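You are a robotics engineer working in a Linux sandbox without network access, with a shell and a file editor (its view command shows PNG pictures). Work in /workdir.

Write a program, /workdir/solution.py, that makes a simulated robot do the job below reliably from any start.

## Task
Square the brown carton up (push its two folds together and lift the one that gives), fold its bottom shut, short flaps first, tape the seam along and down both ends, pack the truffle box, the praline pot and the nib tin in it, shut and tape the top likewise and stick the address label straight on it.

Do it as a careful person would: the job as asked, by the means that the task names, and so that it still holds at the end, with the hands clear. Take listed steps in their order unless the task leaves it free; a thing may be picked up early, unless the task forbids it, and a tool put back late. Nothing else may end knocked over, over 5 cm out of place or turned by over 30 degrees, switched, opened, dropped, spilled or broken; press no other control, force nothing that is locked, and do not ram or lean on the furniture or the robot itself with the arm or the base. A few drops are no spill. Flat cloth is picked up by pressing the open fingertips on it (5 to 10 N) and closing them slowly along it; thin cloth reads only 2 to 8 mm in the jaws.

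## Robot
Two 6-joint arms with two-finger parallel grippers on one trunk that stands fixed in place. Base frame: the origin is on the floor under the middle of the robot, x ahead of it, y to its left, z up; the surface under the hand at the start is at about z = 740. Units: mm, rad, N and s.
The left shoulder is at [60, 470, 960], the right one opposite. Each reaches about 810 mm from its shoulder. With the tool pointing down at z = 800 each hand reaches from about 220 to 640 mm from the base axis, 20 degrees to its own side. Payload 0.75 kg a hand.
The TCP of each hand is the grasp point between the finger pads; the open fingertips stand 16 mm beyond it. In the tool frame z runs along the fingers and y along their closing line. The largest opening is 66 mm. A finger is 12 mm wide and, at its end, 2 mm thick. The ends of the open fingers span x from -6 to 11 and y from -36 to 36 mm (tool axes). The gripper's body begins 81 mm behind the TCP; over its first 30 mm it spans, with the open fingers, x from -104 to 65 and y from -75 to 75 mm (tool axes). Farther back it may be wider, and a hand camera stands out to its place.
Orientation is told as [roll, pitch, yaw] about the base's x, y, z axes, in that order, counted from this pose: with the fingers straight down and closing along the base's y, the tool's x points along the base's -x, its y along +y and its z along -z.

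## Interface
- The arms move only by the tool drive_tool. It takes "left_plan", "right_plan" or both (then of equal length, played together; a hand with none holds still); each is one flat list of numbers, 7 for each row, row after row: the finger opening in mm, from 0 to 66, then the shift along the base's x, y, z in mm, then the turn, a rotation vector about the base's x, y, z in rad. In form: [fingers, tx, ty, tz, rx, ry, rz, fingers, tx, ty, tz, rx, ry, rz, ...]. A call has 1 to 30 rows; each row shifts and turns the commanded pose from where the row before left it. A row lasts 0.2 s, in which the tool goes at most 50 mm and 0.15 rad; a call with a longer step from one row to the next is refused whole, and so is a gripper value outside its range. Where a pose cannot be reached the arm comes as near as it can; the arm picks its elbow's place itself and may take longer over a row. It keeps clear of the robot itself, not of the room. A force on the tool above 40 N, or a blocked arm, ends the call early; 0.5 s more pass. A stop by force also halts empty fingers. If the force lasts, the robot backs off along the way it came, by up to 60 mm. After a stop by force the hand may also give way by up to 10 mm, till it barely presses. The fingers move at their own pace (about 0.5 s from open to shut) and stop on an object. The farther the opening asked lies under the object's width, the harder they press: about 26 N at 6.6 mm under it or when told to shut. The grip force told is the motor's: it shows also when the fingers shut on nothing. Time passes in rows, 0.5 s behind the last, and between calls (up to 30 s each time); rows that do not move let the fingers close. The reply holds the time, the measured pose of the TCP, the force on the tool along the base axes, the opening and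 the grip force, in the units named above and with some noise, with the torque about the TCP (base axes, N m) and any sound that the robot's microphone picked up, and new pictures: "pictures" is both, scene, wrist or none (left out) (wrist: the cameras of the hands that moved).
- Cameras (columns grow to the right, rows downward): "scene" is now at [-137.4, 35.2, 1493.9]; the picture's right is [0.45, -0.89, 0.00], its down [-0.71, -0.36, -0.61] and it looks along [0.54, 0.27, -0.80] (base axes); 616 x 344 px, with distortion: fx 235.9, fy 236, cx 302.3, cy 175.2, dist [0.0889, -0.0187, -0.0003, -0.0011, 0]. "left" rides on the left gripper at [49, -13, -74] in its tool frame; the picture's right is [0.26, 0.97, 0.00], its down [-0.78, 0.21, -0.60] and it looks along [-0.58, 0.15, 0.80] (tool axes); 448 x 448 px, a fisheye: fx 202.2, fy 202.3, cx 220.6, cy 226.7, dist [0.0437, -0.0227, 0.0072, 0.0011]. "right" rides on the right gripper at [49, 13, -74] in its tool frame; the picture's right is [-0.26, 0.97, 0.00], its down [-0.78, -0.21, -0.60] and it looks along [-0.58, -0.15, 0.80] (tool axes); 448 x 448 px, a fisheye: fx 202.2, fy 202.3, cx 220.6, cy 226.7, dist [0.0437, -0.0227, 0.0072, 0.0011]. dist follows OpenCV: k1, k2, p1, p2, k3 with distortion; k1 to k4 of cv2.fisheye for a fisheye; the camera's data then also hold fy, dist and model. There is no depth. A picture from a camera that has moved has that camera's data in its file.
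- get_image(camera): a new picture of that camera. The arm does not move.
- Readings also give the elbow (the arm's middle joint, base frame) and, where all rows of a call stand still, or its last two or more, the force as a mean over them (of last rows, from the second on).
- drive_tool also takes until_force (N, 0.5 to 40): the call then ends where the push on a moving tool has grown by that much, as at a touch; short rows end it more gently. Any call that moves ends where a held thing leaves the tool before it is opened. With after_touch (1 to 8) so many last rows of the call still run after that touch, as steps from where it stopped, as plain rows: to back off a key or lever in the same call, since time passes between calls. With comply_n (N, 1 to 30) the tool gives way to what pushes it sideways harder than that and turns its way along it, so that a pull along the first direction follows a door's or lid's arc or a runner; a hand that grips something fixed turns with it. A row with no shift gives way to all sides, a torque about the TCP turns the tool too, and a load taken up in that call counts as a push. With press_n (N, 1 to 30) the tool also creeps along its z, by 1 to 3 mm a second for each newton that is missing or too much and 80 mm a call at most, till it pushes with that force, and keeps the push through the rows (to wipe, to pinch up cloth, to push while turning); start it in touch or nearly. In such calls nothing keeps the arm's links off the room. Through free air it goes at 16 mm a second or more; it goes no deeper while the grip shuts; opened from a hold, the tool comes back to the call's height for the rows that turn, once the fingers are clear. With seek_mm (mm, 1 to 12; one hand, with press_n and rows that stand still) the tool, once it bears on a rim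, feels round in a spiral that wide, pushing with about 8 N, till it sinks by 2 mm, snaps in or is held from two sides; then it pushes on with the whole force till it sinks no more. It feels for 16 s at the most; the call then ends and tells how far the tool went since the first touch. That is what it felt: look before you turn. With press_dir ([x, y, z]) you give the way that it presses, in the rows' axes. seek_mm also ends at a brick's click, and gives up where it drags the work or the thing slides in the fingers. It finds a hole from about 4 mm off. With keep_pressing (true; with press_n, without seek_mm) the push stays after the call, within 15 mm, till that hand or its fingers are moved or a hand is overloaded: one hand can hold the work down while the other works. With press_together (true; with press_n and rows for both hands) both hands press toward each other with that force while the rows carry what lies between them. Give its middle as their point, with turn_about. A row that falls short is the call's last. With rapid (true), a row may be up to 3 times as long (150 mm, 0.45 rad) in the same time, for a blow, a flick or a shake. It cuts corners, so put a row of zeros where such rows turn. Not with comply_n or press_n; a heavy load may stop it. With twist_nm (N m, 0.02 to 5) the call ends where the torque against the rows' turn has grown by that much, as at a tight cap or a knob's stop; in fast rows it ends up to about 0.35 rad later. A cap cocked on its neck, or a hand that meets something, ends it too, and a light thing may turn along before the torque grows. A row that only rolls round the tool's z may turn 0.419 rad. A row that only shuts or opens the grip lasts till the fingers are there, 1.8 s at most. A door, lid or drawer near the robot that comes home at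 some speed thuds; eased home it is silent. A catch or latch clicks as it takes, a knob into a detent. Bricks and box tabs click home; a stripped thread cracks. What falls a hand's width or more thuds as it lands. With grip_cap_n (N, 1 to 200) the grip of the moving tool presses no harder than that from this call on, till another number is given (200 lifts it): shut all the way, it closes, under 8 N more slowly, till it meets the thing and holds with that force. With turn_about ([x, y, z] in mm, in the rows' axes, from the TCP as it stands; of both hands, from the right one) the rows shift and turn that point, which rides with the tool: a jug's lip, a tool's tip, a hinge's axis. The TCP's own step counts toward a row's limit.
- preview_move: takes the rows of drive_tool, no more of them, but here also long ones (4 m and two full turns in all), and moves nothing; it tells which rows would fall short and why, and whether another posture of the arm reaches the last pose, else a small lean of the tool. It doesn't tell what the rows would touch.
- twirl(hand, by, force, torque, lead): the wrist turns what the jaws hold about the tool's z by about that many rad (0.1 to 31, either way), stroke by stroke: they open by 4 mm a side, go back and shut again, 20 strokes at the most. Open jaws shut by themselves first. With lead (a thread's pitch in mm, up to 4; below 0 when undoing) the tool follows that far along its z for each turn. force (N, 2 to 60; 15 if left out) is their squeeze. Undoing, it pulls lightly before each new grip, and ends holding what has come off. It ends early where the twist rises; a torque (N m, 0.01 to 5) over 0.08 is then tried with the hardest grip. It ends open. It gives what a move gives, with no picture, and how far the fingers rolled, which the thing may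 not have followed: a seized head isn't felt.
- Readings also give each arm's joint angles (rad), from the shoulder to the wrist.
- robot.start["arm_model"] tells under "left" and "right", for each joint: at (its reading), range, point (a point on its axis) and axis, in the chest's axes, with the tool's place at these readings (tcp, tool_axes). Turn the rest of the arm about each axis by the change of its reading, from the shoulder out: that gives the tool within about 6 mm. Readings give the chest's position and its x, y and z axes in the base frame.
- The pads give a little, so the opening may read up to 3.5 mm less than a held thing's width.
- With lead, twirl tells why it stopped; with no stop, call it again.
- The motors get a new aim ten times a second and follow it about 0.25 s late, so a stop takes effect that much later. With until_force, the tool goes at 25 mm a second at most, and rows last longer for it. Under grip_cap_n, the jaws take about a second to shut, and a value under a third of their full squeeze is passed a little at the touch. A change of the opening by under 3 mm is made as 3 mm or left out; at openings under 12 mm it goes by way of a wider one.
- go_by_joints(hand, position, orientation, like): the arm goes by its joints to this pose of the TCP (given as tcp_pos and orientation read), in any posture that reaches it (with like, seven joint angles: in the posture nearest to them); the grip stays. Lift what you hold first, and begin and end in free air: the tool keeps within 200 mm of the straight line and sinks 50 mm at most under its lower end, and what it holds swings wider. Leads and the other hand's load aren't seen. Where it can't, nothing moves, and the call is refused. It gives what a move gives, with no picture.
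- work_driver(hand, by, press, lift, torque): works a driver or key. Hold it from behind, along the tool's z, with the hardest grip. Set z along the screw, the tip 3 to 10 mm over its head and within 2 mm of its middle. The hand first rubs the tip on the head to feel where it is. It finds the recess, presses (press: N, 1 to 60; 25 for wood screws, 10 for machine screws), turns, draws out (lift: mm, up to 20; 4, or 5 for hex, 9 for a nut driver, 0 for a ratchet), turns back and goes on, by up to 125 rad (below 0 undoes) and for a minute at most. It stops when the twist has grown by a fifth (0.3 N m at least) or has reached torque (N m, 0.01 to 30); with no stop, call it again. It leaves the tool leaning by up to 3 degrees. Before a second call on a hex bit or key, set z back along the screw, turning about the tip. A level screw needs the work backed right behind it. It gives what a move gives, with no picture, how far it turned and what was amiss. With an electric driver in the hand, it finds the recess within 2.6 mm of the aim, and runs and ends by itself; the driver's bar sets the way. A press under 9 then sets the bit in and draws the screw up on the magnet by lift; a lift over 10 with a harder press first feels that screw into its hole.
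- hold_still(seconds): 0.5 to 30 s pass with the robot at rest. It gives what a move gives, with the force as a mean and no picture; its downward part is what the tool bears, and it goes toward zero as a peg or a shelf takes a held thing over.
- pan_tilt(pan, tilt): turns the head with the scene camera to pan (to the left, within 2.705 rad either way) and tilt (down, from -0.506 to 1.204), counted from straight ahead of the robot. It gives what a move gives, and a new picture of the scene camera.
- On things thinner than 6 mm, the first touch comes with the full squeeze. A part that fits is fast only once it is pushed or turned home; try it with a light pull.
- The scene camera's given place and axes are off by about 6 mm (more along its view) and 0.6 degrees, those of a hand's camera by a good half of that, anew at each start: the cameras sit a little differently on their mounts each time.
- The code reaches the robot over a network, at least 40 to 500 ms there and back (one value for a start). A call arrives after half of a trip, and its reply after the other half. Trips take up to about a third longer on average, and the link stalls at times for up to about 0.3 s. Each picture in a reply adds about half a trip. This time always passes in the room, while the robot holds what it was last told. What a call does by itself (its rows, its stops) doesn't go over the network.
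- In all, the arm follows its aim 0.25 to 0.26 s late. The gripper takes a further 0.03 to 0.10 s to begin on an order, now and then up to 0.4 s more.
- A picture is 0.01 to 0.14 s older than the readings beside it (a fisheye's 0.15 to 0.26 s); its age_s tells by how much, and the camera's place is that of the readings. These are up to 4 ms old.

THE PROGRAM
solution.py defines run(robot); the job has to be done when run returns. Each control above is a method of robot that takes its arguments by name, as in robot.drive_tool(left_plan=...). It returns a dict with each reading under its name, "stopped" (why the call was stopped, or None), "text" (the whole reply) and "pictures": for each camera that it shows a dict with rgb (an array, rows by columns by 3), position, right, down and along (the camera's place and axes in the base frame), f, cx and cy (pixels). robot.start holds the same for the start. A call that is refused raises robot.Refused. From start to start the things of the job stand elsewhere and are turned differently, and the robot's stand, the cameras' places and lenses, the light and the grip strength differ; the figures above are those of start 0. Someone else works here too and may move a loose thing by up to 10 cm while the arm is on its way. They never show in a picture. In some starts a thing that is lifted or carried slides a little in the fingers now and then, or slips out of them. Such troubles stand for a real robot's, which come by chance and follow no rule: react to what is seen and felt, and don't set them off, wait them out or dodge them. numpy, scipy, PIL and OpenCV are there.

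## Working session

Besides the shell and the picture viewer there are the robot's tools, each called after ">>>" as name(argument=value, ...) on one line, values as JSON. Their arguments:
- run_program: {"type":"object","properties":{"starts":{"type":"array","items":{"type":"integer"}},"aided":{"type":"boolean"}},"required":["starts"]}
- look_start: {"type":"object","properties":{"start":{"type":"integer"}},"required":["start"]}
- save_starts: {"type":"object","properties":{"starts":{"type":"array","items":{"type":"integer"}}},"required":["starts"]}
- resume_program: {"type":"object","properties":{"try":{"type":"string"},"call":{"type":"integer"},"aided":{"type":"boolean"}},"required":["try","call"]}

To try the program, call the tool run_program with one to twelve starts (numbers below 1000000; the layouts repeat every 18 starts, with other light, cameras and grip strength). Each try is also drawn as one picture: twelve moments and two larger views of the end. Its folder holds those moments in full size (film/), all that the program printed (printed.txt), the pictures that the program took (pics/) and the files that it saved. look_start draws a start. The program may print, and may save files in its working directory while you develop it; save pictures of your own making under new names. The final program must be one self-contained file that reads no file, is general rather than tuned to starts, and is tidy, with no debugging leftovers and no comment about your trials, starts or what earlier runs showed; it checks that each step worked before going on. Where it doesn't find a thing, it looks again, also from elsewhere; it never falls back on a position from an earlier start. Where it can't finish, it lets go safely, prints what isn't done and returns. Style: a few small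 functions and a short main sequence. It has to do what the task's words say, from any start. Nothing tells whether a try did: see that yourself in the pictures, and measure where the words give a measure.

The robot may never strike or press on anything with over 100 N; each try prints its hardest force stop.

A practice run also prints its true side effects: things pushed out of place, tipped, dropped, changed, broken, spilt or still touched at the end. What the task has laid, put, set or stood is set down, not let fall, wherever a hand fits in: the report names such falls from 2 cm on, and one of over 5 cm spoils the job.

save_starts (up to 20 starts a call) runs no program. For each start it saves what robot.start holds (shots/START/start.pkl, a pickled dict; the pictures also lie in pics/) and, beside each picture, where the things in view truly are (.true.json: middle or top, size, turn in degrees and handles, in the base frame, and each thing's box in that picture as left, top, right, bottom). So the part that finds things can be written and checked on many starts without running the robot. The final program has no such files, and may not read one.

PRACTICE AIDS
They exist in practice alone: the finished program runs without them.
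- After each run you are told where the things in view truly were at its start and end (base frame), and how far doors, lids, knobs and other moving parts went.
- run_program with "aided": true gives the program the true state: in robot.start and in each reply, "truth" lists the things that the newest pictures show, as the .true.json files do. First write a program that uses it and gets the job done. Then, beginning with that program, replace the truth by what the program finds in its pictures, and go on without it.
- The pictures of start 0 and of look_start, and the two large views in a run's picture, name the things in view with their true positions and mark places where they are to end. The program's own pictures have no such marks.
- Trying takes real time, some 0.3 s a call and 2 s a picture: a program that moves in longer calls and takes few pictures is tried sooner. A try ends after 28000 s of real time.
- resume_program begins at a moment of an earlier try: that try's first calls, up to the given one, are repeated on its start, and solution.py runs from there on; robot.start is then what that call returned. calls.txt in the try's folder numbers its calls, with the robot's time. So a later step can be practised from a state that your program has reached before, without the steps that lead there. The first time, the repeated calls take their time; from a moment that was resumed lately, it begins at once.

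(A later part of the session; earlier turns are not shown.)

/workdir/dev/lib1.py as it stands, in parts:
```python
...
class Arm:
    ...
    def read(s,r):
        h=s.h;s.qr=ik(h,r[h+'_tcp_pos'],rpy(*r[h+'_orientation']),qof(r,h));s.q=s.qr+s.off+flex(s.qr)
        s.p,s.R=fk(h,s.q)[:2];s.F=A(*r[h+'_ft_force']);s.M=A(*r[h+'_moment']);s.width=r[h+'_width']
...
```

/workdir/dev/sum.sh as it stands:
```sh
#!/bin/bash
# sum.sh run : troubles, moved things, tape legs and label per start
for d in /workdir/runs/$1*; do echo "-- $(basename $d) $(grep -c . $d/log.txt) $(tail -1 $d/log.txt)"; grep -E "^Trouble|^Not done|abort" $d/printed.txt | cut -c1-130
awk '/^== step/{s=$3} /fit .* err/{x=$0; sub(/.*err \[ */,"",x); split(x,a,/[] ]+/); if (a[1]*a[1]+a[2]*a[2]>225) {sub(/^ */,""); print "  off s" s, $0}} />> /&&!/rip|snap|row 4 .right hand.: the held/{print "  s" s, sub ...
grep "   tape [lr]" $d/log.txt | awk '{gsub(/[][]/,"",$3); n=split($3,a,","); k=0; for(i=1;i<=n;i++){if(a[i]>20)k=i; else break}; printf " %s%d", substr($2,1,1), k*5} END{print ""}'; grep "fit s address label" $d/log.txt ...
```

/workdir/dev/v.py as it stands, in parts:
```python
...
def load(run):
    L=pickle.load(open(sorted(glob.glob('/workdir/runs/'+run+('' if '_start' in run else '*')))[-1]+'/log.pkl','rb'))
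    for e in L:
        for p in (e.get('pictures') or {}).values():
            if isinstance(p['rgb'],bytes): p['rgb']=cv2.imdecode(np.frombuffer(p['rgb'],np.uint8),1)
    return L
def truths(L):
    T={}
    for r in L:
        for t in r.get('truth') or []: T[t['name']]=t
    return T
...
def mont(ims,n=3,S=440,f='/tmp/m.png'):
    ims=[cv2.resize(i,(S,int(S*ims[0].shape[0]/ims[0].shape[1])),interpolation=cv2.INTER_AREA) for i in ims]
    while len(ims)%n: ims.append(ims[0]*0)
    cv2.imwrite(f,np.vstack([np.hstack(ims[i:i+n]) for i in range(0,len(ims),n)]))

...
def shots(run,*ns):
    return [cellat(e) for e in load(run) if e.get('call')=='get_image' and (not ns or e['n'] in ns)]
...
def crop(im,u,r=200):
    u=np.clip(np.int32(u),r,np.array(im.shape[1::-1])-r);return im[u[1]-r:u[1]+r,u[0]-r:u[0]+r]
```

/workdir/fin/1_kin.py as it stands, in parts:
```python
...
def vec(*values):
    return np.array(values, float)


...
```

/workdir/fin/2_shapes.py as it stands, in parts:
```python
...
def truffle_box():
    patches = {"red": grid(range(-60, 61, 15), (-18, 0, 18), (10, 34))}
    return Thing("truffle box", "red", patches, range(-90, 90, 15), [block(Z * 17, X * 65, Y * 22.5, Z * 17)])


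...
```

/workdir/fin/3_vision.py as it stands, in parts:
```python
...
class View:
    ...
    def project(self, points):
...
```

```bash
cd /workdir; python3 - <<'E'
s=open('dev/sum.sh').read()
s=s.replace("/fit .* err/{","/fit .* err/&&s>1&&!/ q 0 /{").replace("$d/log.txt | cut -c1-120","$d/log.txt | grep -v 'held thing left the tool; the comm.*XX' | awk '{k=$1 $2} c[k]++<3' | cut -c1-120")
s=s.replace("&&!/rip|snap|row 4 .right hand.: the held/","&&!/rip|snap/&&!((s==4||s==10)&&/the held/)").replace("if (q+0<60) print","if ($NF>4) print")
open('dev/sum.sh','w').write(s)
E
awk '/== step 8/,/== step 9/' runs/081_start23/log.txt | cut -c1-150 | tail -42;  awk '/== step 10/{p=1} p' runs/081_start23/log.txt | cut -c1-170 | head -60
```

```text
      held [50] slip [0,2,0,0,0,0] vs truth [-3,-2,-3] tilt 0
      held [72] slip [0,11,0,1,0,-3] vs truth [-8,-1,1] tilt 0
      held [32] slip [0,-9,0,-1,1,3] vs truth [3,-2,-6] tilt 0
      held [58] slip [0,15,1,-1,0,-4] vs truth [-7,-2,2] tilt 0
342 travel<set_down L[372,80,888] e[1,0,0] F[-3,6,-1] w53.7 
      held [63] slip [0,11,0,-1,0,-4] vs truth [-6,-1,0] tilt 12
      held [58] slip [0,11,0,-1,0,-4] vs truth [-6,-1,0] tilt 12
      held [48] slip [0,16,0,-3,1,-5] vs truth [-6,-2,0] tilt 12
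      held [44] slip [0,1,0,-1,0,-3] vs truth [-3,-1,-1] tilt 12
      held [38] slip [0,35,1,1,0,-2] vs truth [-17,-2,0] tilt 12
344 set_down<pack_next L[368,79,839] e[-1,-1,0] F[0,-1,2] w53.7 
345 set_down<pack_next L[367,80,816] e[-2,0,0] F[1,-1,2] w53.7 
346 set_down<pack_next L[369,82,798] e[0,2,-3] F[-1,4,0] w53.7 
347 set_down<pack_next L[372,81,796] e[3,1,2] F[-2,7,3] w53.7 
348 set_down<pack_next L[372,79,796] e[3,-1,2] F[-2,3,2] w65.6 
349 set_down<pack_next L[373,79,894] e[4,-1,5] F[0,-1,-4] w65.6 
350 travel<park L[319,431,1066] e[-1,1,6] F[4,-1,2] w65.6 
  351 fit s praline pot [374,79,0] q 104 err [-7.1 -3.5 -0. ] z773
352 travel<pick_up R[374,81,870] e[0,2,-2] F[-6,-8,1] w65.9 
  353 fit r praline pot [377,79,0] q 79 err [-4.2 -3.6 -0. ] z773
354 pick_up<pack_next R[377,80,842] e[0,1,0] F[1,2,3] w65.9 
  355 fit r praline pot [378,81,0] q 76 err [-2.8 -1.5 -0. ] z773
356 pick_up<pack_next R[378,80,824] e[-1,-1,-1] F[-6,-10,1] w65.9 
357 pick_up<pack_next R[379,82,796] e[1,0,-1] F[-1,-1,3] w65.9 
358 pick_up<pack_next R[378,81,793] e[0,0,-4] F[0,0,3] w53.2 
359 lift_clear<pack_next R[377,77,876] e[-1,-4,-11] F[1,2,-6] w53.2 
      held [94] slip [0,0,0,1,0,-3] vs truth [-4,-1,-1] tilt 1
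  361 fit s carton [393,-163,125,88] q 90 err [-2.9  0.1  1.6  0.4] z790
362 travel<set_down R[402,-115,1000] e[2,3,8] F[7,7,-1] w53.2 
      held [73] slip [0,3,0,1,0,-2] vs truth [-4,1,-2] tilt 1
      held [60] slip [0,3,0,1,0,-2] vs truth [-4,1,-1] tilt 1
      held [78] slip [-11,2,0,1,0,-5] vs truth [-6,-2,1] tilt 1
364 set_down<pack_next R[401,-116,951] e[0,2,6] F[6,7,-3] w53.2 
365 set_down<pack_next R[400,-118,895] e[-1,0,0] F[1,1,2] w53.2 
366 set_down<pack_next R[401,-118,843] e[0,0,-3] F[0,2,2] w53.2 
367 set_down<pack_next R[400,-119,821] e[-1,-1,-1] F[-2,-1,0] w53.2 
368 set_down<pack_next R[400,-120,805] e[0,-2,-2] F[-1,-2,1] w53.2 
369 set_down<pack_next R[402,-118,803] e[1,0,3] F[-1,-1,4] w53.2 
370 set_down<pack_next R[401,-119,802] e[1,-1,2] F[-1,1,0] w65.9 
371 set_down<pack_next R[401,-117,1003] e[0,1,8] F[1,1,-3] w65.9 
373 travel<park R[321,-429,1066] e[1,1,6] F[5,1,2] w65.9 
== step 9 packing the nib tin call 373 cpu 19
== step 10 folding the top call 421 cpu 21
422 travel<come_to L[315,-35,983] e[-1,-4,3] F[-3,5,1] w59.9 
423 travel<come_to L[303,-39,907] e[0,-3,2] F[-1,5,2] w59.9 
424 travel<come_to R[481,-289,907] e[-1,0,2] F[-5,0,1] w59.9 
  425 fit s carton [392,-164,125,88] q 99 err [-4.  -0.6  1.7  0.5] z790
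426 fold_short_flaps<fold_top L[310,-47,899] e[1,1,-2] F[-1,6,2] w59.9 R[474,-280,899] e[-1,-1,-1] F[-1,0,2] w59.9 
427 fold_short_flaps<fold_top L[319,-65,901] e[-1,-2,0] F[-4,7,2] w59.9 R[467,-267,899] e[3,-3,-1] F[12,0,-4] w59.9 
428 fold_short_flaps<fold_top L[328,-82,900] e[-5,-2,2] F[-4,9,4] w59.9 R[456,-255,897] e[5,-8,0] F[13,-2,-1] w59.9 
429 fold_short_flaps<fold_top L[339,-98,892] e[-4,-4,5] F[-4,8,4] w60.2 R[443,-236,889] e[3,-2,3] F[12,-1,0] w59.9 
430 fold_short_flaps<fold_top L[345,-103,876] e[-2,-4,8] F[-3,4,7] w60.2 R[436,-225,872] e[-1,4,3] F[3,-3,6] w59.7 
431 fold_short_flaps<fold_top L[358,-95,849] e[11,4,0] F[-1,0,5] w59.9 R[431,-218,850] e[-6,10,0] F[1,0,4] w59.9 
433 fold_short_flaps<fold_top L[355,-92,867] e[7,7,-10] F[2,0,-3] w59.9 R[433,-226,875] e[-3,2,-2] F[0,0,-4] w59.9 
434 fold_short_flaps<fold_top L[333,-75,888] e[1,4,-10] F[3,-9,-2] w59.9 R[448,-249,894] e[-3,-1,-4] F[5,2,-3] w59.9 
435 fold_short_flaps<fold_top L[320,-57,902] e[2,4,-8] F[3,-8,-3] w59.9 R[462,-266,906] e[-4,0,-4] F[-9,-1,1] w59.9 
436 fold_top<go L[345,-29,911] e[1,6,-9] F[4,-8,-3] w0.0 
437 travel<come_to R[446,-242,913] e[-1,-1,-2] F[-5,-4,-2] w57.0 
  438 fit s carton [392,-164,125,90] q 98 err [-4.5 -0.6  1.8  2.2] z790
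439 crease<fold_top R[446,-238,852] e[-1,3,2] F[-1,0,6] w57.0 
440 crease<fold_top R[448,-241,824] e[2,0,1] F[0,1,6] w57.0 
441 crease<fold_top R[445,-238,822] e[1,0,-1] F[3,1,4] w50.0 
442 crease<fold_top R[447,-242,822] e[-4,6,-1] F[-4,1,3] w23.0 
444 crease<fold_top R[444,-240,820] e[-1,-1,-3] F[4,3,1] w53.7 
445 crease<fold_top R[442,-241,917] e[-4,-1,-3] F[0,0,-4] w53.7 
446 travel<come_to R[267,-190,912] e[-2,-2,-2] F[1,-1,3] w0.0 
  447 fit s carton [388,-158,125,90] q 100 err [-4.9 -0.8  2.3  3. ] z790
448 fold_top<go R[277,-173,913] e[-1,-1,-2] F[-2,-4,1] w0.0 
449 fold_top<go L[361,-57,878] e[1,0,-1] F[-4,6,2] w0.0 
450 fold_top<go L[366,-63,864] e[0,2,-4] F[-4,8,4] w0.0 
451 fold_top<go L[368,-67,856] e[-1,2,-2] F[-4,8,6] w0.0 
452 fold_top<go L[370,-69,851] e[1,1,-1] F[-3,4,7] w0.0 
453 fold_top<go L[368,-65,849] e[0,2,4] F[2,-3,18] w0.0 
454 bear_down<fold_top L[367,-57,851] e[-1,8,2] F[4,-8,18] w0.0 
455 push_long_flaps<fold_top R[291,-163,914] e[2,0,0] F[-4,-2,1] w0.0 
456 push_long_flaps<fold_top R[298,-157,911] e[1,1,0] F[-6,-6,2] w0.0 
457 push_long_flaps<fold_top R[303,-154,909] e[0,0,0] F[-9,-6,4] w0.0 
458 push_long_flaps<fold_top R[309,-149,904] e[-1,0,0] F[-7,-7,5] w0.0 
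459 push_long_flaps<fold_top R[316,-144,900] e[1,1,1] F[-8,-5,4] w0.0 
460 push_long_flaps<fold_top R[322,-141,895] e[1,1,2] F[-6,-5,7] w0.0 
461 push_long_flaps<fold_top R[327,-137,889] e[2,1,2] F[-5,-2,8] w0.0 
462 push_long_flaps<fold_top R[330,-136,881] e[2,1,2] F[-2,-1,10] w0.0 
463 push_long_flaps<fold_top R[332,-135,873] e[2,0,1] F[-1,-1,9] w0.0 
464 push_long_flaps<fold_top R[333,-134,865] e[2,0,1] F[0,1,7] w0.0 
465 push_long_flaps<fold_top R[332,-134,857] e[0,0,0] F[0,-1,10] w0.0 
466 fold_top<go R[332,-132,856] e[0,1,4] F[-1,0,21] w0.0 
467 bear_down<fold_top R[332,-136,856] e[0,-3,0] F[2,3,16] w0.0 
468 fold_top<go L[352,-45,862] e[-1,-1,0] F[3,-9,-4] w0.0 
469 fold_top<go L[320,4,915] e[1,0,3] F[3,-8,-3] w0.0 
470 travel<come_to L[439,-37,912] e[-1,1,-2] F[-8,6,1] w0.0 
  471 fit s carton [388,-157,124,90] q 95 err [-5.2  0.6  1.3  2.4] z790
472 fold_top<go L[429,-48,914] e[1,-1,0] F[-8,7,0] w0.0 
473 push_long_flaps<fold_top L[418,-54,913] e[0,0,-1] F[10,-6,0] w0.0 
474 push_long_flaps<fold_top L[404,-61,912] e[-6,-2,1] F[9,-5,0] w0.0 
475 push_long_flaps<fold_top L[400,-64,912] e[-3,-1,3] F[10,-2,0] w0.0 
476 push_long_flaps<fold_top L[397,-66,907] e[0,2,3] F[8,1,4] w0.0 
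477 push_long_flaps<fold_top L[398,-68,896] e[7,4,-3] F[4,5,6] w0.0 
478 push_long_flaps<fold_top L[400,-68,895] e[14,7,2] F[6,5,8] w0.0 
479 push_long_flaps<fold_top L[401,-69,885] e[19,10,-1] F[7,6,6] w0.0 
480 push_long_flaps<fold_top L[349,-93,869] e[-30,-13,-10] F[1,-1,3] w0.0 
481 push_long_flaps<fold_top L[360,-87,861] e[-16,-5,-10] F[-2,1,3] w0.0 
482 push_long_flaps<fold_top L[369,-83,856] e[-6,0,-8] F[-3,4,1] w0.0 
```

View /workdir/runs/081_start23/film.png

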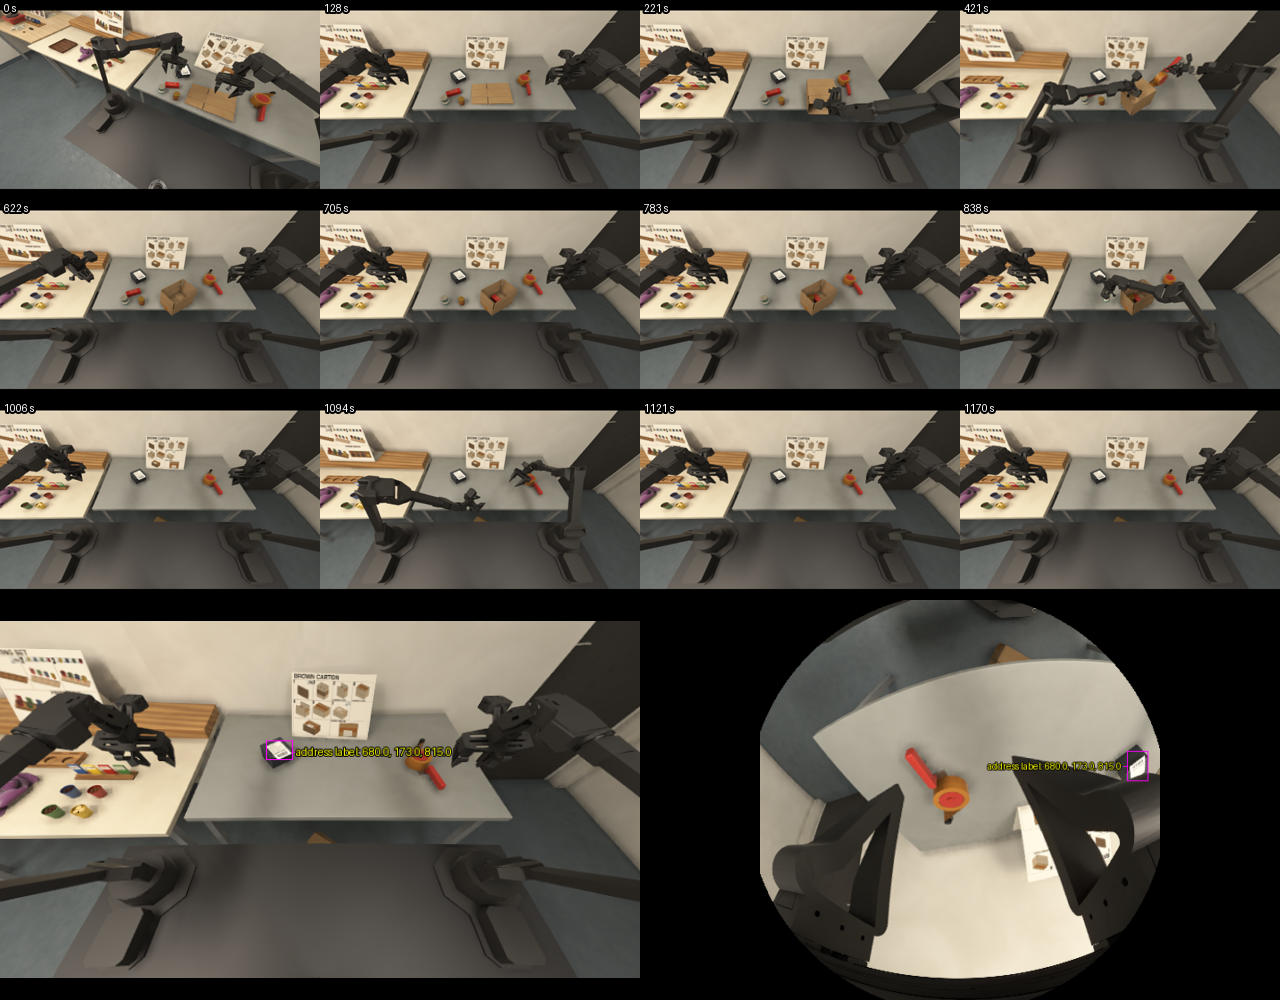

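```bash
cd /workdir; awk '/== step 8/{n++} n==1' runs/081_start31/log.txt | grep -v "^ *File\|~~~\|\^\^" | cut -c1-130 | awk '/held/{if(h++%5)next} !/held/{h=0} {print}' | head -52; echo; awk '/== step 8/{n++} n>=1' runs/081_start25/log.txt | grep -v "^ *File\|~~~\|\^\^" | cut -c1-130 | awk '/held \[/{if(h++%5)next} !/held \[/{h=0} {print}'| head -60
```

```text
== step 8 packing the praline pot call 337 cpu 17
  338 fit s carton [394,-164,124,89] q 97 err [ 0.7 -3.  -0.1 -0.2] z790
  339 fit s praline pot [351,285,0] q 100 err [-1.1 -3.4  0. ] z773
  340 fit s nib tin [493,273,0] q 98 err [ 2.1 -2.8  0. ] z776
341 travel<pick_up L[352,283,873] e[1,-2,1] F[1,-1,3] w66.0 
  342 fit l praline pot [353,285,0] q 79 err [ 1.2 -3.   0. ] z773
343 pick_up<pack_next L[353,284,842] e[0,-1,0] F[0,-1,3] w66.0 
  344 fit l praline pot [354,285,0] q 71 err [ 2.2 -3.3  0. ] z773
345 pick_up<pack_next L[354,285,825] e[0,0,0] F[1,-2,4] w66.0 
346 pick_up<pack_next L[353,286,797] e[-1,1,0] F[1,-1,3] w66.0 
347 pick_up<pack_next L[354,286,795] e[0,1,-2] F[-1,1,3] w53.5 
348 lift_clear<pack_next L[354,285,887] e[0,1,0] F[2,0,-7] w53.5 
      held [53] slip [0,0,0,-1,0,-1] vs truth [3,-5,-1] tilt 0
350 travel<set_down L[312,101,887] e[1,2,-2] F[-1,7,-1] w53.5 
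      held [71] slip [-3,6,0,1,0,-2] vs truth [-2,-5,1] tilt 8
352 set_down<pack_next L[310,98,840] e[0,-2,-1] F[0,0,2] w53.5 
353 set_down<pack_next L[311,99,818] e[0,0,0] F[-1,0,0] w53.5 
354 set_down<pack_next L[310,101,801] e[0,1,-2] F[0,1,0] w53.5 
355 set_down<pack_next L[311,100,797] e[1,1,2] F[-1,-1,4] w53.5 
356 set_down<pack_next L[312,101,797] e[1,1,2] F[-1,0,3] w66.0 
357 set_down<pack_next L[311,100,894] e[0,0,3] F[1,-1,-5] w66.0 
358 travel<park L[319,430,1068] e[-1,0,8] F[5,-2,1] w66.0 
  359 fit s praline pot [313,105,0] q 96 err [-1.3 -1.9  0. ] z773
360 travel<pick_up R[312,106,872] e[-1,1,0] F[-3,-4,2] w66.0 
  361 fit r praline pot [316,105,0] q 79 err [ 2.  -1.8  0. ] z773
362 pick_up<pack_next R[315,105,840] e[-1,0,-2] F[-1,0,2] w66.0 
  363 fit r praline pot [316,105,0] q 79 err [ 2.2 -1.5  0. ] z773
364 pick_up<pack_next R[316,105,826] e[0,0,1] F[0,1,2] w66.0 
365 pick_up<pack_next R[319,105,798] e[3,0,1] F[1,2,2] w66.0 
366 pick_up<pack_next R[317,104,794] e[1,-1,-3] F[2,4,4] w53.6 
367 lift_clear<pack_next R[315,103,876] e[-1,-3,-11] F[0,2,-7] w53.6 
      held [56] slip [0,1,0,2,0,-3] vs truth [-1,-3,0] tilt 0
  369 fit s carton [393,-163,124,90] q 97 err [ 0.3 -2.4 -0.1  0.4] z790
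   >> heard: thud
   >> stopped in row 4 (right hand): the held thing left the tool; the commanded pose is now the measured one
370 travel<set_down R[317,106,982] e[-84,224,-10] F[-1,-2,-1] w12.8 
    require(let_go, self.reply["stopped"] or "a pose is out of reach")
    raise Trouble(complaint)
<run_path>.Trouble: stopped in row 4 (right hand): the held thing left the tool; the commanded pose is now the measured one

371 manages<stand_back L[319,431,1067] e[2,1,0] F[5,-1,3] w66.0 
372 travel<park L[323,430,1056] e[3,0,-4] F[0,-1,3] w66.0 
373 manages<stand_back R[319,108,990] e[1,2,8] F[1,3,-4] w30.0 
374 travel<park R[320,-428,1081] e[0,2,21] F[5,2,1] w30.0 
  375 fit s carton [394,-164,124,89] q 97 err [ 0.7 -3.  -0.2 -0.2] z790
  375 fit s carton [394,-164,124,89] q 97 err [ 0.7 -3.  -0.2 -0.2] z790
  375 fit s carton [394,-164,124,89] q 78 err [ 0.7 -3.  -0.2 -0.1] z790
  375 fit s carton [394,-164,124,89] q 79 err [ 0.7 -2.9 -0.1 -0. ] z790
  375 fit s carton [394,-164,124,89] q 59 err [ 0.9 -3.  -0.2  0.1] z790
  375 fit s carton [394,-164,124,89] q 58 err [ 0.9 -3.  -0.2  0.1] z790

== step 8 packing the praline pot call 335 cpu 17
  336 fit s carton [395,-163,124,88] q 100 err [-2.6  2.6  1.   0.1] z790
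  337 fit s praline pot [457,269,0] q 100 err [-12.8   0.8  -0. ] z773
  338 fit s nib tin [381,319,0] q 81 err [-6.2  1.9 -0. ] z776
339 travel<pick_up L[456,270,872] e[-1,1,0] F[-8,5,0] w65.9 
  340 fit l praline pot [467,269,0] q 43 err [-3.   1.4 -0. ] z773
  341 fit s praline pot [457,268,0] q 108 err [-13.3   0.1  -0. ] z773
342 pick_up<pack_next L[458,268,842] e[2,0,0] F[1,0,2] w65.9 
  343 fit l praline pot [467,270,0] q 48 err [-3.4  1.5 -0. ] z773
  344 fit s praline pot [456,264,0] q 65 err [-14.4  -3.5  -0. ] z773
345 pick_up<pack_next L[455,265,825] e[-1,0,0] F[-4,4,4] w65.9 
346 pick_up<pack_next L[469,269,821] e[14,5,24] F[-2,5,26] w65.9 
   >> stopped in row 3 (left hand): the force on the tool passed its limit at 40 N (the readings are from after the stop); the com
347 pick_up<pack_next L[473,271,821] e[17,7,24] F[-3,2,2] w61.2 
    require(let_go, self.reply["stopped"] or "a pose is out of reach")
    raise Trouble(complaint)
<run_path>.Trouble: stopped in row 3 (left hand): the force on the tool passed its limit at 40 N (the readings are from after the 

348 manages<stand_back R[318,-430,1065] e[1,1,0] F[4,1,3] w65.9 
349 travel<park R[323,-429,1055] e[3,1,-5] F[-2,-1,-1] w65.9 
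350 manages<stand_back L[473,270,821] e[0,-1,0] F[-3,2,0] w65.9 
351 travel<park L[323,427,1076] e[3,-3,16] F[5,-1,3] w65.9 
  352 fit s carton [395,-163,124,88] q 99 err [-2.4  2.5  0.8  0. ] z790
  352 fit s carton [395,-163,124,88] q 99 err [-2.4  2.6  0.8  0.1] z790
  352 fit s carton [395,-163,124,88] q 81 err [-2.3  2.5  0.8  0. ] z790
  352 fit s carton [395,-164,124,88] q 81 err [-2.2  2.5  0.9 -0. ] z790
  352 fit s carton [395,-163,124,88] q 62 err [-1.7  2.5  0.8 -0. ] z790
  352 fit s carton [395,-163,124,88] q 60 err [-1.7  2.5  0.7 -0.1] z790
== step 8 packing the praline pot call 352 cpu 32
  353 fit s carton [395,-163,124,88] q 99 err [-2.5  2.6  0.9  0.1] z790
  354 fit s praline pot [457,267,0] q 100 err [-13.3  -0.3  -0. ] z773
  355 fit s nib tin [382,320,0] q 90 err [-5.1  2.8 -0. ] z776
356 travel<pick_up L[460,265,880] e[3,-1,8] F[-8,4,0] w65.9 
  357 fit l praline pot [467,269,0] q 52 err [-3.2  1.8 -0. ] z773
358 travel<pick_up L[467,268,874] e[0,-1,2] F[-6,2,1] w65.9 
  359 fit l praline pot [467,269,0] q 45 err [-3.5  2.2 -0. ] z773
  360 fit s praline pot [460,270,0] q 108 err [-9.9  2.5 -0. ] z773
361 pick_up<pack_next L[463,269,844] e[2,-1,2] F[1,-1,3] w65.9 
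  362 fit l praline pot [466,269,0] q 52 err [-3.5  1.8 -0. ] z773
363 pick_up<pack_next L[464,268,824] e[-2,-1,-1] F[-6,4,2] w65.9 
364 pick_up<pack_next L[464,271,796] e[-2,2,-1] F[-6,3,2] w65.9 
365 pick_up<pack_next L[466,270,795] e[0,1,-2] F[-4,3,2] w53.5 
   >> stopped in row 9 (left hand): the held thing left the tool; the commanded pose is now the measured one
366 lift_clear<pack_next L[468,268,869] e[1,-1,-18] F[0,-1,0] w35.6 
    require(let_go, self.reply["stopped"] or "a pose is out of reach")
    raise Trouble(complaint)
<run_path>.Trouble: stopped in row 9 (left hand): the held thing left the tool; the commanded pose is now the measured one

367 manages<stand_back R[324,-428,1055] e[0,0,0] F[0,1,0] w65.9 
368 travel<park R[318,-430,1063] e[-2,0,3] F[0,1,-3] w65.9 
369 manages<stand_back L[470,267,873] e[2,-1,5] F[1,-2,-4] w30.0 
370 travel<park L[321,429,1074] e[1,-1,14] F[5,-1,4] w30.0 
  371 fit s carton [395,-163,124,88] q 99 err [-2.5  2.5  0.8  0.1] z790
  371 fit s carton [395,-163,124,88] q 99 err [-2.5  2.5  0.8  0.1] z790
  371 fit s carton [395,-163,124,88] q 81 err [-2.4  2.6  0.8  0.1] z790
  371 fit s carton [395,-163,124,88] q 81 err [-2.3  2.5  0.8 -0. ] z790
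  371 fit s carton [395,-163,123,88] q 61 err [-1.7  2.5  0.6 -0. ] z790
  371 fit s carton [395,-163,123,88] q 59 err [-1.7  2.5  0.6  0. ] z790
== step 8 packing the praline pot call 371 cpu 48
  372 fit s carton [394,-163,124,88] q 100 err [-2.6  2.5  0.8 -0. ] z790
```

```bash
cd /workdir; cat dev/v.py; sed -n 1,200p dev/harness.py | head -90
```

```text
# offline access to the final modules
import glob,pickle,sys,os,time
for f in sorted(glob.glob('/workdir/fin/[0-9]*.py')): exec(compile(open(f).read(),f,'exec'))
np.set_printoptions(precision=2,suppress=True,linewidth=180)
def load(run):
    L=pickle.load(open(sorted(glob.glob('/workdir/runs/'+run+('' if '_start' in run else '*')))[-1]+'/log.pkl','rb'))
    for e in L:
        for p in (e.get('pictures') or {}).values():
            if isinstance(p['rgb'],bytes): p['rgb']=cv2.imdecode(np.frombuffer(p['rgb'],np.uint8),1)
    return L
def truths(L):
    T={}
    for r in L:
        for t in r.get('truth') or []: T[t['name']]=t
    return T
def newcal(): return {n:np.zeros(17) for n in('left','right','scene')}
def draw(view,thing,reach=3,k=2):
    im=cv2.resize(view.picture['rgb'][:,:,::-1],None,fx=k,fy=k,interpolation=cv2.INTER_CUBIC);S=thing.solids();m,n=outline(view,S)
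    for u in view.project(between(np.vstack(S),m)): cv2.circle(im,tuple(np.int32((u+.5)*k)),1,(255,0,0),-1)
    for u in match(view,thing,reach)[1]: cv2.circle(im,tuple(np.int32((u+.5)*k)),1,(0,255,0),-1)
    return im
def mont(ims,n=3,S=440,f='/tmp/m.png'):
    ims=[cv2.resize(i,(S,int(S*ims[0].shape[0]/ims[0].shape[1])),interpolation=cv2.INTER_AREA) for i in ims]
    while len(ims)%n: ims.append(ims[0]*0)
    cv2.imwrite(f,np.vstack([np.hstack(ims[i:i+n]) for i in range(0,len(ims),n)]))

def flatview(run):
    L=load(run);T=truths(L);t=T['brown carton left wall'];b=T['brown carton back wall']
    yaw=np.mean([heading(vec(*T['brown carton %s top flap'%n]['handles'][0])-T['brown carton %s bottom flap'%n]['pivot'])+90 for n in('left','back','front')])
    c=(vec(*t['centre'])+b['centre'])/2-level(yaw)*17.5
    C=Carton();C.place[:3]=c[0],c[1],yaw;cal=newcal()
    V=[View(n,p,r['of'],cal[n]) for r in L if 'of' in r for n,p in r['pictures'].items()]
    S=[View('scene',r['pictures']['scene'],r,cal['scene']) for r in L[1:] if 'scene' in (r.get('pictures') or {})]
    return C,cal,V,S
def shot(s):
    import json
    r=pickle.load(open('/workdir/shots/%d/start.pkl'%s,'rb'));T={}
    for f in glob.glob('/workdir/shots/%d/pics/*.true.json'%s):
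        d=json.load(open(f))
        for t in (d if isinstance(d,list) else d['things']): T[t['name']]=t
    return r,T
def cellat(e):
    class F: start=e['of']
    c=Cell(F());d=pickle.loads(e['state']);T={t.name:t for t in(c.carton,*c.others)};c.calibrations=d['cal']
    for n,v in zip(d['names'],d['things']): T[n].__dict__.update(v)
    for a,v in zip(c.arms,d['arms']): a.__dict__.update(v)
    n,p=next(iter(e['pictures'].items()));return c,View(n,p,e['of'],c.calibrations[n])
def shots(run,*ns):
    return [cellat(e) for e in load(run) if e.get('call')=='get_image' and (not ns or e['n'] in ns)]
def dots(v,P,k=2,im=None,col=(255,0,0)):
    if im is None: im=cv2.resize(v.picture['rgb'][:,:,::-1],None,fx=k,fy=k,interpolation=cv2.INTER_CUBIC)
    for u in v.project(np.array(P)): cv2.circle(im,tuple(np.int32((u+.5)*k)),2,col,-1)
    return im
def crop(im,u,r=200):
    u=np.clip(np.int32(u),r,np.array(im.shape[1::-1])-r);return im[u[1]-r:u[1]+r,u[0]-r:u[0]+r]


# ================= DEV HARNESS
import pickle,sys,traceback,base64,zlib,time
np.set_printoptions(precision=1,suppress=True,linewidth=200)
LOGF=open('log.txt','w');LOG=[]
def say(*a): print(*a,file=LOGF,flush=True)
def I(v): return str(np.round(v).astype(int).tolist()).replace(' ','')
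def where():
    f=sys._getframe(2);o=[]
    while f:
        if f.f_code.co_name not in('play','move','both','shift','grip','look','call','run','<listcomp>','wait','<module>','track2','run0') and f.f_globals is globals(): o.append(f.f_code.co_name)
        f=f.f_back
    return '<'.join(o[:2])
def flapline(T):
    return ' '.join('%s=%.0f'%(''.join(w[0] for w in n.split()[2:]),t['now']) for n,t in sorted(T.items()) if 'now' in t and abs(t['now'])>2.5 and 'back wall' not in n and 'right wall' not in n)
def truecarton(T):
    T={n[13:]:t for n,t in T.items() if n.startswith('brown carton')}
    th=[T[n+' wall']['now'] if n!='back' else 180-T['back wall']['now'] for n in('left','right','back') if n+' wall' in T]
    th=rad(np.mean(th)) if th else np.pi/2;d=vec(-np.cos(th),np.sin(th),0);m=vec(d[1],-d[0],0);P=[];Q=[]
    for n,c in {'left':110*X+2*m,'right':-110*X-2*m,'front':-75*d-2*Y,'back':75*d+2*Y}.items():
        for e,w in((-1,' bottom flap'),(1,' top flap')):
            if n+w in T: P.append(c+Z*e*(44 if n in HANDS else 48));Q.append(T[n+w]['pivot'])
        w=n+' wall' if n!='front' else ''
        if w in T: P.append(c);Q.append(T[w]['centre'])
    if len(P)<4: return None
    P,Q=np.array(P),np.array(Q);R=Rotation.align_vectors(Q-Q.mean(0),P-P.mean(0))[0].as_matrix();p=Q.mean(0)-R@P.mean(0)
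    return vec(p[0],p[1],heading(R[:,0]),np.degrees(th)),p,R
def trueplace(T,thing):
    if thing.name=='carton': t=truecarton(T);return t and (t[0],t[1][2])
    t=T.get({'tape gun':'red tape gun'}.get(thing.name,thing.name))
    return t and (vec(*t['centre'][:2],t['yaw']+90*(thing.name=='address label')),t['centre'][2])
class Spy:
    def __init__(s,robot): s.r=robot;s.start=robot.start;s.Refused=robot.Refused;s.n=N0;s.T={};s.cell=None;s.now={}
    def __getattr__(s,name):
        def call(**k):
            w=where()
            if FILM and name=='drive_tool' and any(f in w for f in FILM): k['pictures']='both'
            s.n+=1;r=getattr(s.r,name)(**k);e=dict(r,n=s.n,tag=w,call=name);LOG.append(e);c=s.cell
            s.now={t['name']:t for t in r.get('truth') or []} or s.now;s.T.update(s.now)
            if name=='get_image': e['of']={k:v for k,v in c.reply.items() if k not in('pictures','truth')};e['state']=snapshot(c)
            for l in r['text'].split('\n'):
                if l and not l.startswith(('left_','right_','time_s','chest','head pan','stops so','left joints','right joints','pictures')) and name!='get_image': say('   >>',l[:200])
            if name=='drive_tool':
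                o=''
                for a in c.arms:
                    if a.hand+'_plan' in k:
                        p,R=true_pose(a.hand,joint_reading(r,a.hand),a.calibration)
                        o+=' %s%s e%s F%s w%.1f'%(a.hand[0].upper(),I(p),I(p-a.goal.p),I(r[a.hand+'_ft_force']),r[a.hand+'_width'])
                t=truecarton(s.now) if k.get('pictures') else None
                say(s.n,w+o,'| '+flapline(s.now)+' '+I([*t[0],t[1][2]]) if t else '')
            return r
        return call
def snapshot(c):
    keep=lambda o,*no:{k:v for k,v in o.__dict__.items() if k not in no}
    return pickle.dumps({'cal':c.calibrations,'things':[keep(t,'patches','parts','bulk','colour','size','round') for t in(c.carton,*c.others)],'arms':[keep(a,'cell','holding') for a in c.arms],
        'holding':[getattr(a.holding,'name',None) for a in c.arms],'cell':keep(c,'robot','reply','left','right','arms','calibrations','carton','gun','label','goods'),'names':[t.name for t in(c.carton,*c.others)]})
def restore(c,blob):
    d=pickle.loads(blob);T={t.name:t for t in(c.carton,*c.others)};c.calibrations=d['cal'];c.__dict__.update(d['cell'])
    for n,v in zip(d['names'],d['things']): T[n].__dict__.update({k:x for k,x in v.items() if k not in('colour','size','round')})
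    c.goods=[g for g in c.goods if g.name in d['names']]
    for a,v,h in zip(c.arms,d['arms'],d['holding']): a.__dict__.update(v if norm(v['aim']-a.q)<.1 else {'calibration':v['calibration']});a.holding=T.get(h)
fit0=fit
def fit(views,thing,flaps=()):
    q=fit0(views,thing,flaps);t=trueplace(SPY.now,thing)
    if sys._getframe(1).f_code.co_name=='<dictcomp>' or sys._getframe(1).f_locals.get('thing',thing) is not thing: return q
    e='' if not t else 'err %s z%.0f'%(np.round(np.r_[(thing.place-t[0])[:2],wrap((thing.place-t[0])[2:],180)*(thing.spread[2:]>0)],1),t[1])
    say('  %d fit'%SPY.n,views.name[0],thing.name,I(thing.place),'q',I(q*100),e,*(['flaps',I([thing.flaps[f,UPPER][0] for f in flaps]),flapline(SPY.now)] if flaps else []));return q
def roller_truth(gun):
    t=SPY.now.get('red tape gun')
    if not t or 'handles' not in t: return ''
    C=vec(*t['centre']);d=unit(C-t['handles'][0]);w=gun.at(Z)-gun.at(0*Z);w=unit(w-d*(d@w));G=np.c_[d,np.cross(w,d),w]@turn(-Z*rad(10.3))
    return 'vs truth '+I((gun.at(GUN_ROLLER)-C-G@(GUN_ROLLER*FLAT))@SPY.cell.carton.pose[1])
def adjust(views,thing,unknowns,reaches,f=adjust):
    q=f(views,thing,unknowns,reaches)
    if isinstance(thing,Held):
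        c=SPY.cell;t=SPY.now.get(thing.thing.name)
        say('      held',I(q*100),'slip',I(thing.slip*[57,57,57,1,1,1]),*(['roller',I((thing.at(GUN_ROLLER)-c.carton.top())@c.carton.pose[1]),roller_truth(thing)] if thing.thing is c.gun else
            ['vs truth',I(thing.at(Z*thing.thing.size[2]/2)-t['centre']),'tilt',t['tilt']] if t else []))
    return q
if 'is_taped' in globals():
    def is_taped(view,carton,spots,f=is_taped):
        m=np.array(spots);m=grid(m[:1,0],range(-5,-70,-5)) if m[0,1] else grid(range(-105,106,15),[0])
        rgb=sample(view.rgb,view.project(np.array([[carton.top(a,far,up) for far in(0,-42,42)] for a,up in m])));w=np.log(rgb[...,0]/rgb[...,2])
        say('    tape',view.name,I(100*(w[:,0]-w[:,1:].min(1))));return f(view,carton,spots)
run0=run;cell0=Cell.__init__
def init(c,robot):
    cell0(c,robot);robot.cell=c
    if STATE: restore(c,zlib.decompress(base64.b64decode(STATE)))
Cell.__init__=init
```

```bash
cd /workdir; for d in runs/07[6-9]_* runs/081_*; do echo -n "$(basename $d): "; awk '/^== step/{s=$3} /held \[.*tilt/{if($NF>m[s])m[s]=$NF; seen[s]=1} /left the tool/&&/>>/&&s>6&&s<10{o[s]=o[s]"X"} END{for(i=7;i<10;i++) if(seen[i]) printf " s%d:%d%s", i,m[i],o[i]; print ""}' $d/log.txt; done; echo; for d in runs/07[4-9]_* runs/081_*; do echo -n "$(basename $d): "; awk '/^== step 3/{p=1} /^== step 4/{p=0} p&&/fit s carton/{l=$5} END{printf "%s ", l}' $d/log.txt; awk '/^== step 4/{p=1} p&&/fit s carton/{if(n++==1)print $5, $7}  END{if(n<2)print ""}' $d/log.txt; done; python3 - <<'E'
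exec(open('dev/v.py').read())
L=load('081_start31');T=truths(L)
for n in ('praline pot','nib tin','truffle box'): print(T[n])
for e in L:
    if e.get('n') in (347,348,350,366,367,370): print(e['n'],e['text'].replace('\n',' | ')[:700])
E
```

```text
076_start2:  s7:1
076_start3:  s7:2 s8:1 s9:1
076_start6:  s7:2 s8:1 s9:3
077_start15: 
077_start4:  s7:5 s8:1 s9:3
077_start5: 
077_start7: 
077_start9:  s7:2 s8:6 s9:3
078_start11:  s7:6 s8:1 s9:4
078_start15: 
078_start5:  s7:1 s8:3 s9:3
078_start8:  s7:3 s8:1 s9:3
079_start1: 
079_start10:  s7:1 s8:13 s9:3
079_start12:  s7:1 s8:10 s9:2
079_start15: 
079_start17:  s7:1 s8:8 s9:3
079_start5: 
081_start19: 
081_start20:  s7:1 s8:11 s9:2
081_start21:  s7:1 s8:12 s9:1
081_start23:  s7:1 s8:12 s9:1
081_start25:  s7:1 s8:1X s9:1
081_start31:  s7:2 s8:8X

074_start1: [409,-145,127,92] [410,-145,128,94] 96
074_start2: [407,-185,107,92] [407,-184,108,93] 87
074_start3: [398,-185,110,92] [400,-185,110,92] 95
074_start6: [399,-171,118,92] [400,-172,118,92] 91
075_start2: [401,-185,86,93] 
075_start3: [430,-194,93,92] 
075_start6: [381,-199,82,95] 
076_start2: [409,-147,127,91] [407,-145,128,93] 93
076_start3: [408,-146,127,91] [411,-147,128,92] 97
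076_start6: [407,-146,127,92] [407,-144,127,93] 95
077_start15: [414,-145,129,91] [413,-143,129,93] 96
077_start4: [408,-146,127,91] [410,-146,127,93] 97
077_start5: [407,-144,127,90] [406,-147,129,93] 98
077_start7: [410,-149,127,91] [409,-145,127,92] 96
077_start9: [408,-148,127,91] [409,-149,129,93] 96
078_start11: [403,-149,127,92] [401,-146,128,93] 99
078_start15: [401,-151,126,92] [400,-150,128,93] 96
078_start5: [402,-148,127,90] [401,-151,128,92] 96
078_start8: [404,-151,127,91] [404,-153,128,93] 99
079_start1: [405,-150,126,91] [404,-149,127,93] 98
079_start10: [401,-150,126,91] [402,-151,127,93] 96
079_start12: [401,-151,126,91] [402,-152,127,93] 99
079_start15: [403,-150,126,91] [403,-148,127,92] 95
079_start17: [401,-150,126,91] [401,-151,127,93] 99
079_start5: [401,-149,127,92] [364,-156,121,123] 80
081_start19: [389,-154,127,95] [367,-187,127,107] 0
081_start20: [390,-160,128,92] [390,-161,129,94] 91
081_start21: [391,-160,128,91] [393,-161,128,93] 98
081_start23: [389,-156,128,92] [389,-156,129,94] 96
081_start25: [388,-158,128,92] [389,-160,129,93] 98
081_start31: [391,-160,128,91] [390,-161,129,93] 92
{'name': 'praline pot', 'centre': [309.0, 192.0, 767.0], 'size': [54.0, 54.0, 67.0], 'yaw': -159.0, 'tilt': 90, 'foot_top_z': [730.0, 804.0]}
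{'name': 'nib tin', 'centre': [491.0, 276.0, 776.0], 'size': [56.0, 56.0, 72.0], 'yaw': 103.0, 'tilt': 0, 'foot_top_z': [740.0, 812.0]}
{'name': 'truffle box', 'centre': [404.0, -175.0, 763.0], 'size': [130.0, 45.0, 34.0], 'yaw': -144.0, 'tilt': 5, 'foot_top_z': [744.0, 782.0]}
347 time_s: 719.3 | left_tcp_pos: [349.2, 285.7, 795.5] | left_orientation: [0.009, -0.429, 0.291] | left_ft_force: [-0.8, 0.8, 2.8] | left_mean force: [-0.95, 0.75, 2.62] | left_moment: [-0.15, 0.09, -0.01] | left_width: 53.5 | left_finger_force: 12.8 | left_joint angles: [0.784, 0.276, 0.0, 2.313, -0.864, 0.508, 1.833] | left_elbow: [158.2, 372.0, 1231.9] | right_tcp_pos: [319.0, -423.3, 1066.7] | right_orientation: [0.033, -0.285, -0.068] | right_ft_force: [2.4, 1.1, 0.9] | right_mean force: [2.39, 0.76, 1.04] | right_moment: [0.02, -0.04, 0.03] | right_width: 58.0 | right_finger_force: 0.1 | right_joint angles: [0.213, -0.503, 0.0, 2.051, -0.047, 1.314, 0.283] | right_elbow: [-30.0, -490.2, 
348 time_s: 723.1 | left_tcp_pos: [351.7, 285.8, 888.1] | left_orientation: [0.006, -0.445, 0.297] | left_ft_force: [1.8, 0.3, -6.8] | left_mean force: [0.53, -0.01, -7.01] | left_moment: [-0.13, -0.11, -0.13] | left_width: 53.5 | left_finger_force: 11.3 | left_joint angles: [0.785, 0.017, 0.0, 2.239, -0.586, 0.759, 1.489] | left_elbow: [106.1, 423.9, 1258.9] | right_tcp_pos: [318.8, -423.4, 1066.6] | right_orientation: [0.033, -0.283, -0.068] | right_ft_force: [1.2, 1.0, 1.3] | right_mean force: [2.2, 0.75, 0.48] | right_moment: [0.02, -0.01, -0.03] | right_width: 58.0 | right_finger_force: 0.0 | right_joint angles: [0.213, -0.503, 0.0, 2.051, -0.047, 1.314, 0.283] | right_elbow: [-30.0, -490.2
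350 time_s: 726.5 | left_tcp_pos: [310.6, 100.8, 886.0] | left_orientation: [0.04, -0.594, 0.283] | left_ft_force: [-1.4, 7.0, -1.0] | left_moment: [-0.23, 0.09, -0.05] | left_width: 53.5 | left_finger_force: 11.4 | left_joint angles: [1.227, 0.424, 0.0, 1.698, -0.668, 1.126, 1.85] | left_elbow: [119.9, 303.0, 1209.0] | right_tcp_pos: [318.6, -423.4, 1066.5] | right_orientation: [0.033, -0.283, -0.068] | right_ft_force: [2.3, 0.7, -0.3] | right_moment: [0.0, -0.05, 0.02] | right_width: 58.0 | right_finger_force: 0.0 | right_joint angles: [0.213, -0.504, 0.0, 2.051, -0.047, 1.314, 0.283] | right_elbow: [-31.1, -490.0, 1251.0] | left joints allow a turn about the tool's z of: [4.887, -1.222] | che
366 time_s: 755.4 | left_tcp_pos: [317.4, 434.8, 1067.1] | left_orientation: [0.039, -0.312, -0.033] | left_ft_force: [2.5, -0.8, 0.3] | left_mean force: [2.89, -0.89, 0.63] | left_moment: [0.01, -0.1, -0.01] | left_width: 66.0 | left_finger_force: 0.0 | left_joint angles: [0.206, -0.529, 0.0, 2.073, -0.094, 1.297, 0.188] | left_elbow: [-38.1, 490.0, 1249.2] | right_tcp_pos: [313.1, 107.7, 795.9] | right_orientation: [0.052, -0.386, 0.958] | right_ft_force: [2.4, 3.8, 3.6] | right_mean force: [2.11, 4.63, 3.86] | right_moment: [-0.16, 0.25, 0.01] | right_width: 53.6 | right_finger_force: 10.5 | right_joint angles: [1.166, 0.932, 0.0, 1.016, -0.037, 0.808, 0.218] | right_elbow: [169.0, -216.1, 10
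367 time_s: 758.4 | left_tcp_pos: [317.2, 434.8, 1067.0] | left_orientation: [0.039, -0.312, -0.033] | left_ft_force: [2.9, -0.8, -0.4] | left_mean force: [2.71, -0.84, 0.88] | left_moment: [0.02, -0.1, 0.02] | left_width: 66.0 | left_finger_force: 0.1 | left_joint angles: [0.206, -0.529, 0.0, 2.073, -0.093, 1.297, 0.188] | left_elbow: [-38.1, 490.0, 1249.2] | right_tcp_pos: [311.0, 106.1, 878.8] | right_orientation: [0.054, -0.367, 0.962] | right_ft_force: [0.3, 1.6, -6.8] | right_mean force: [1.14, 1.64, -6.51] | right_moment: [0.13, -0.12, -0.01] | right_width: 53.6 | right_finger_force: 10.7 | right_joint angles: [1.166, 0.827, 0.0, 0.923, -0.023, 1.021, 0.202] | right_elbow: [162.9, -229.8,
370 time_s: 760.8 | left_tcp_pos: [317.1, 434.9, 1067.0] | left_orientation: [0.039, -0.312, -0.033] | left_ft_force: [0.4, -0.8, 1.4] | left_moment: [0.04, 0.1, 0.04] | left_width: 66.0 | left_finger_force: 0.0 | left_joint angles: [0.204, -0.529, 0.0, 2.073, -0.093, 1.297, 0.188] | left_elbow: [-38.1, 490.0, 1249.2] | right_tcp_pos: [313.6, 109.2, 984.6] | right_orientation: [0.089, -0.522, 0.941] | right_ft_force: [-1.0, -1.6, -0.7] | right_moment: [-0.03, 0.03, 0.0] | right_width: 12.8 | right_finger_force: 0.0 | right_joint angles: [1.166, 0.665, 0.0, 0.915, -0.028, 1.037, 0.209] | right_elbow: [151.0, -256.8, 1159.1] | right joints allow a turn about the tool's z of: [2.793, -3.142] | ches
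```

```bash
cd /workdir; python3 - <<'E'
exec(open('dev/v.py').read())
ims=[]
for run,ns in (('081_start31',(349,368,375,379)),('081_start25',(340,341,343,372,373))):
    for c,v in shots(run,*ns):
        im=cv2.resize(v.picture['rgb'][:,:,::-1],None,fx=2,fy=2,interpolation=cv2.INTER_CUBIC)
        if v.name=='scene':
            im=cv2.resize(v.picture['rgb'][:,:,::-1],None,fx=5,fy=5,interpolation=cv2.INTER_CUBIC);im=crop(im,v.project(vec(400,200,770))*5,300)
        ims.append(im)
mont(ims,3,420)
E
```

```text
(no output)
```

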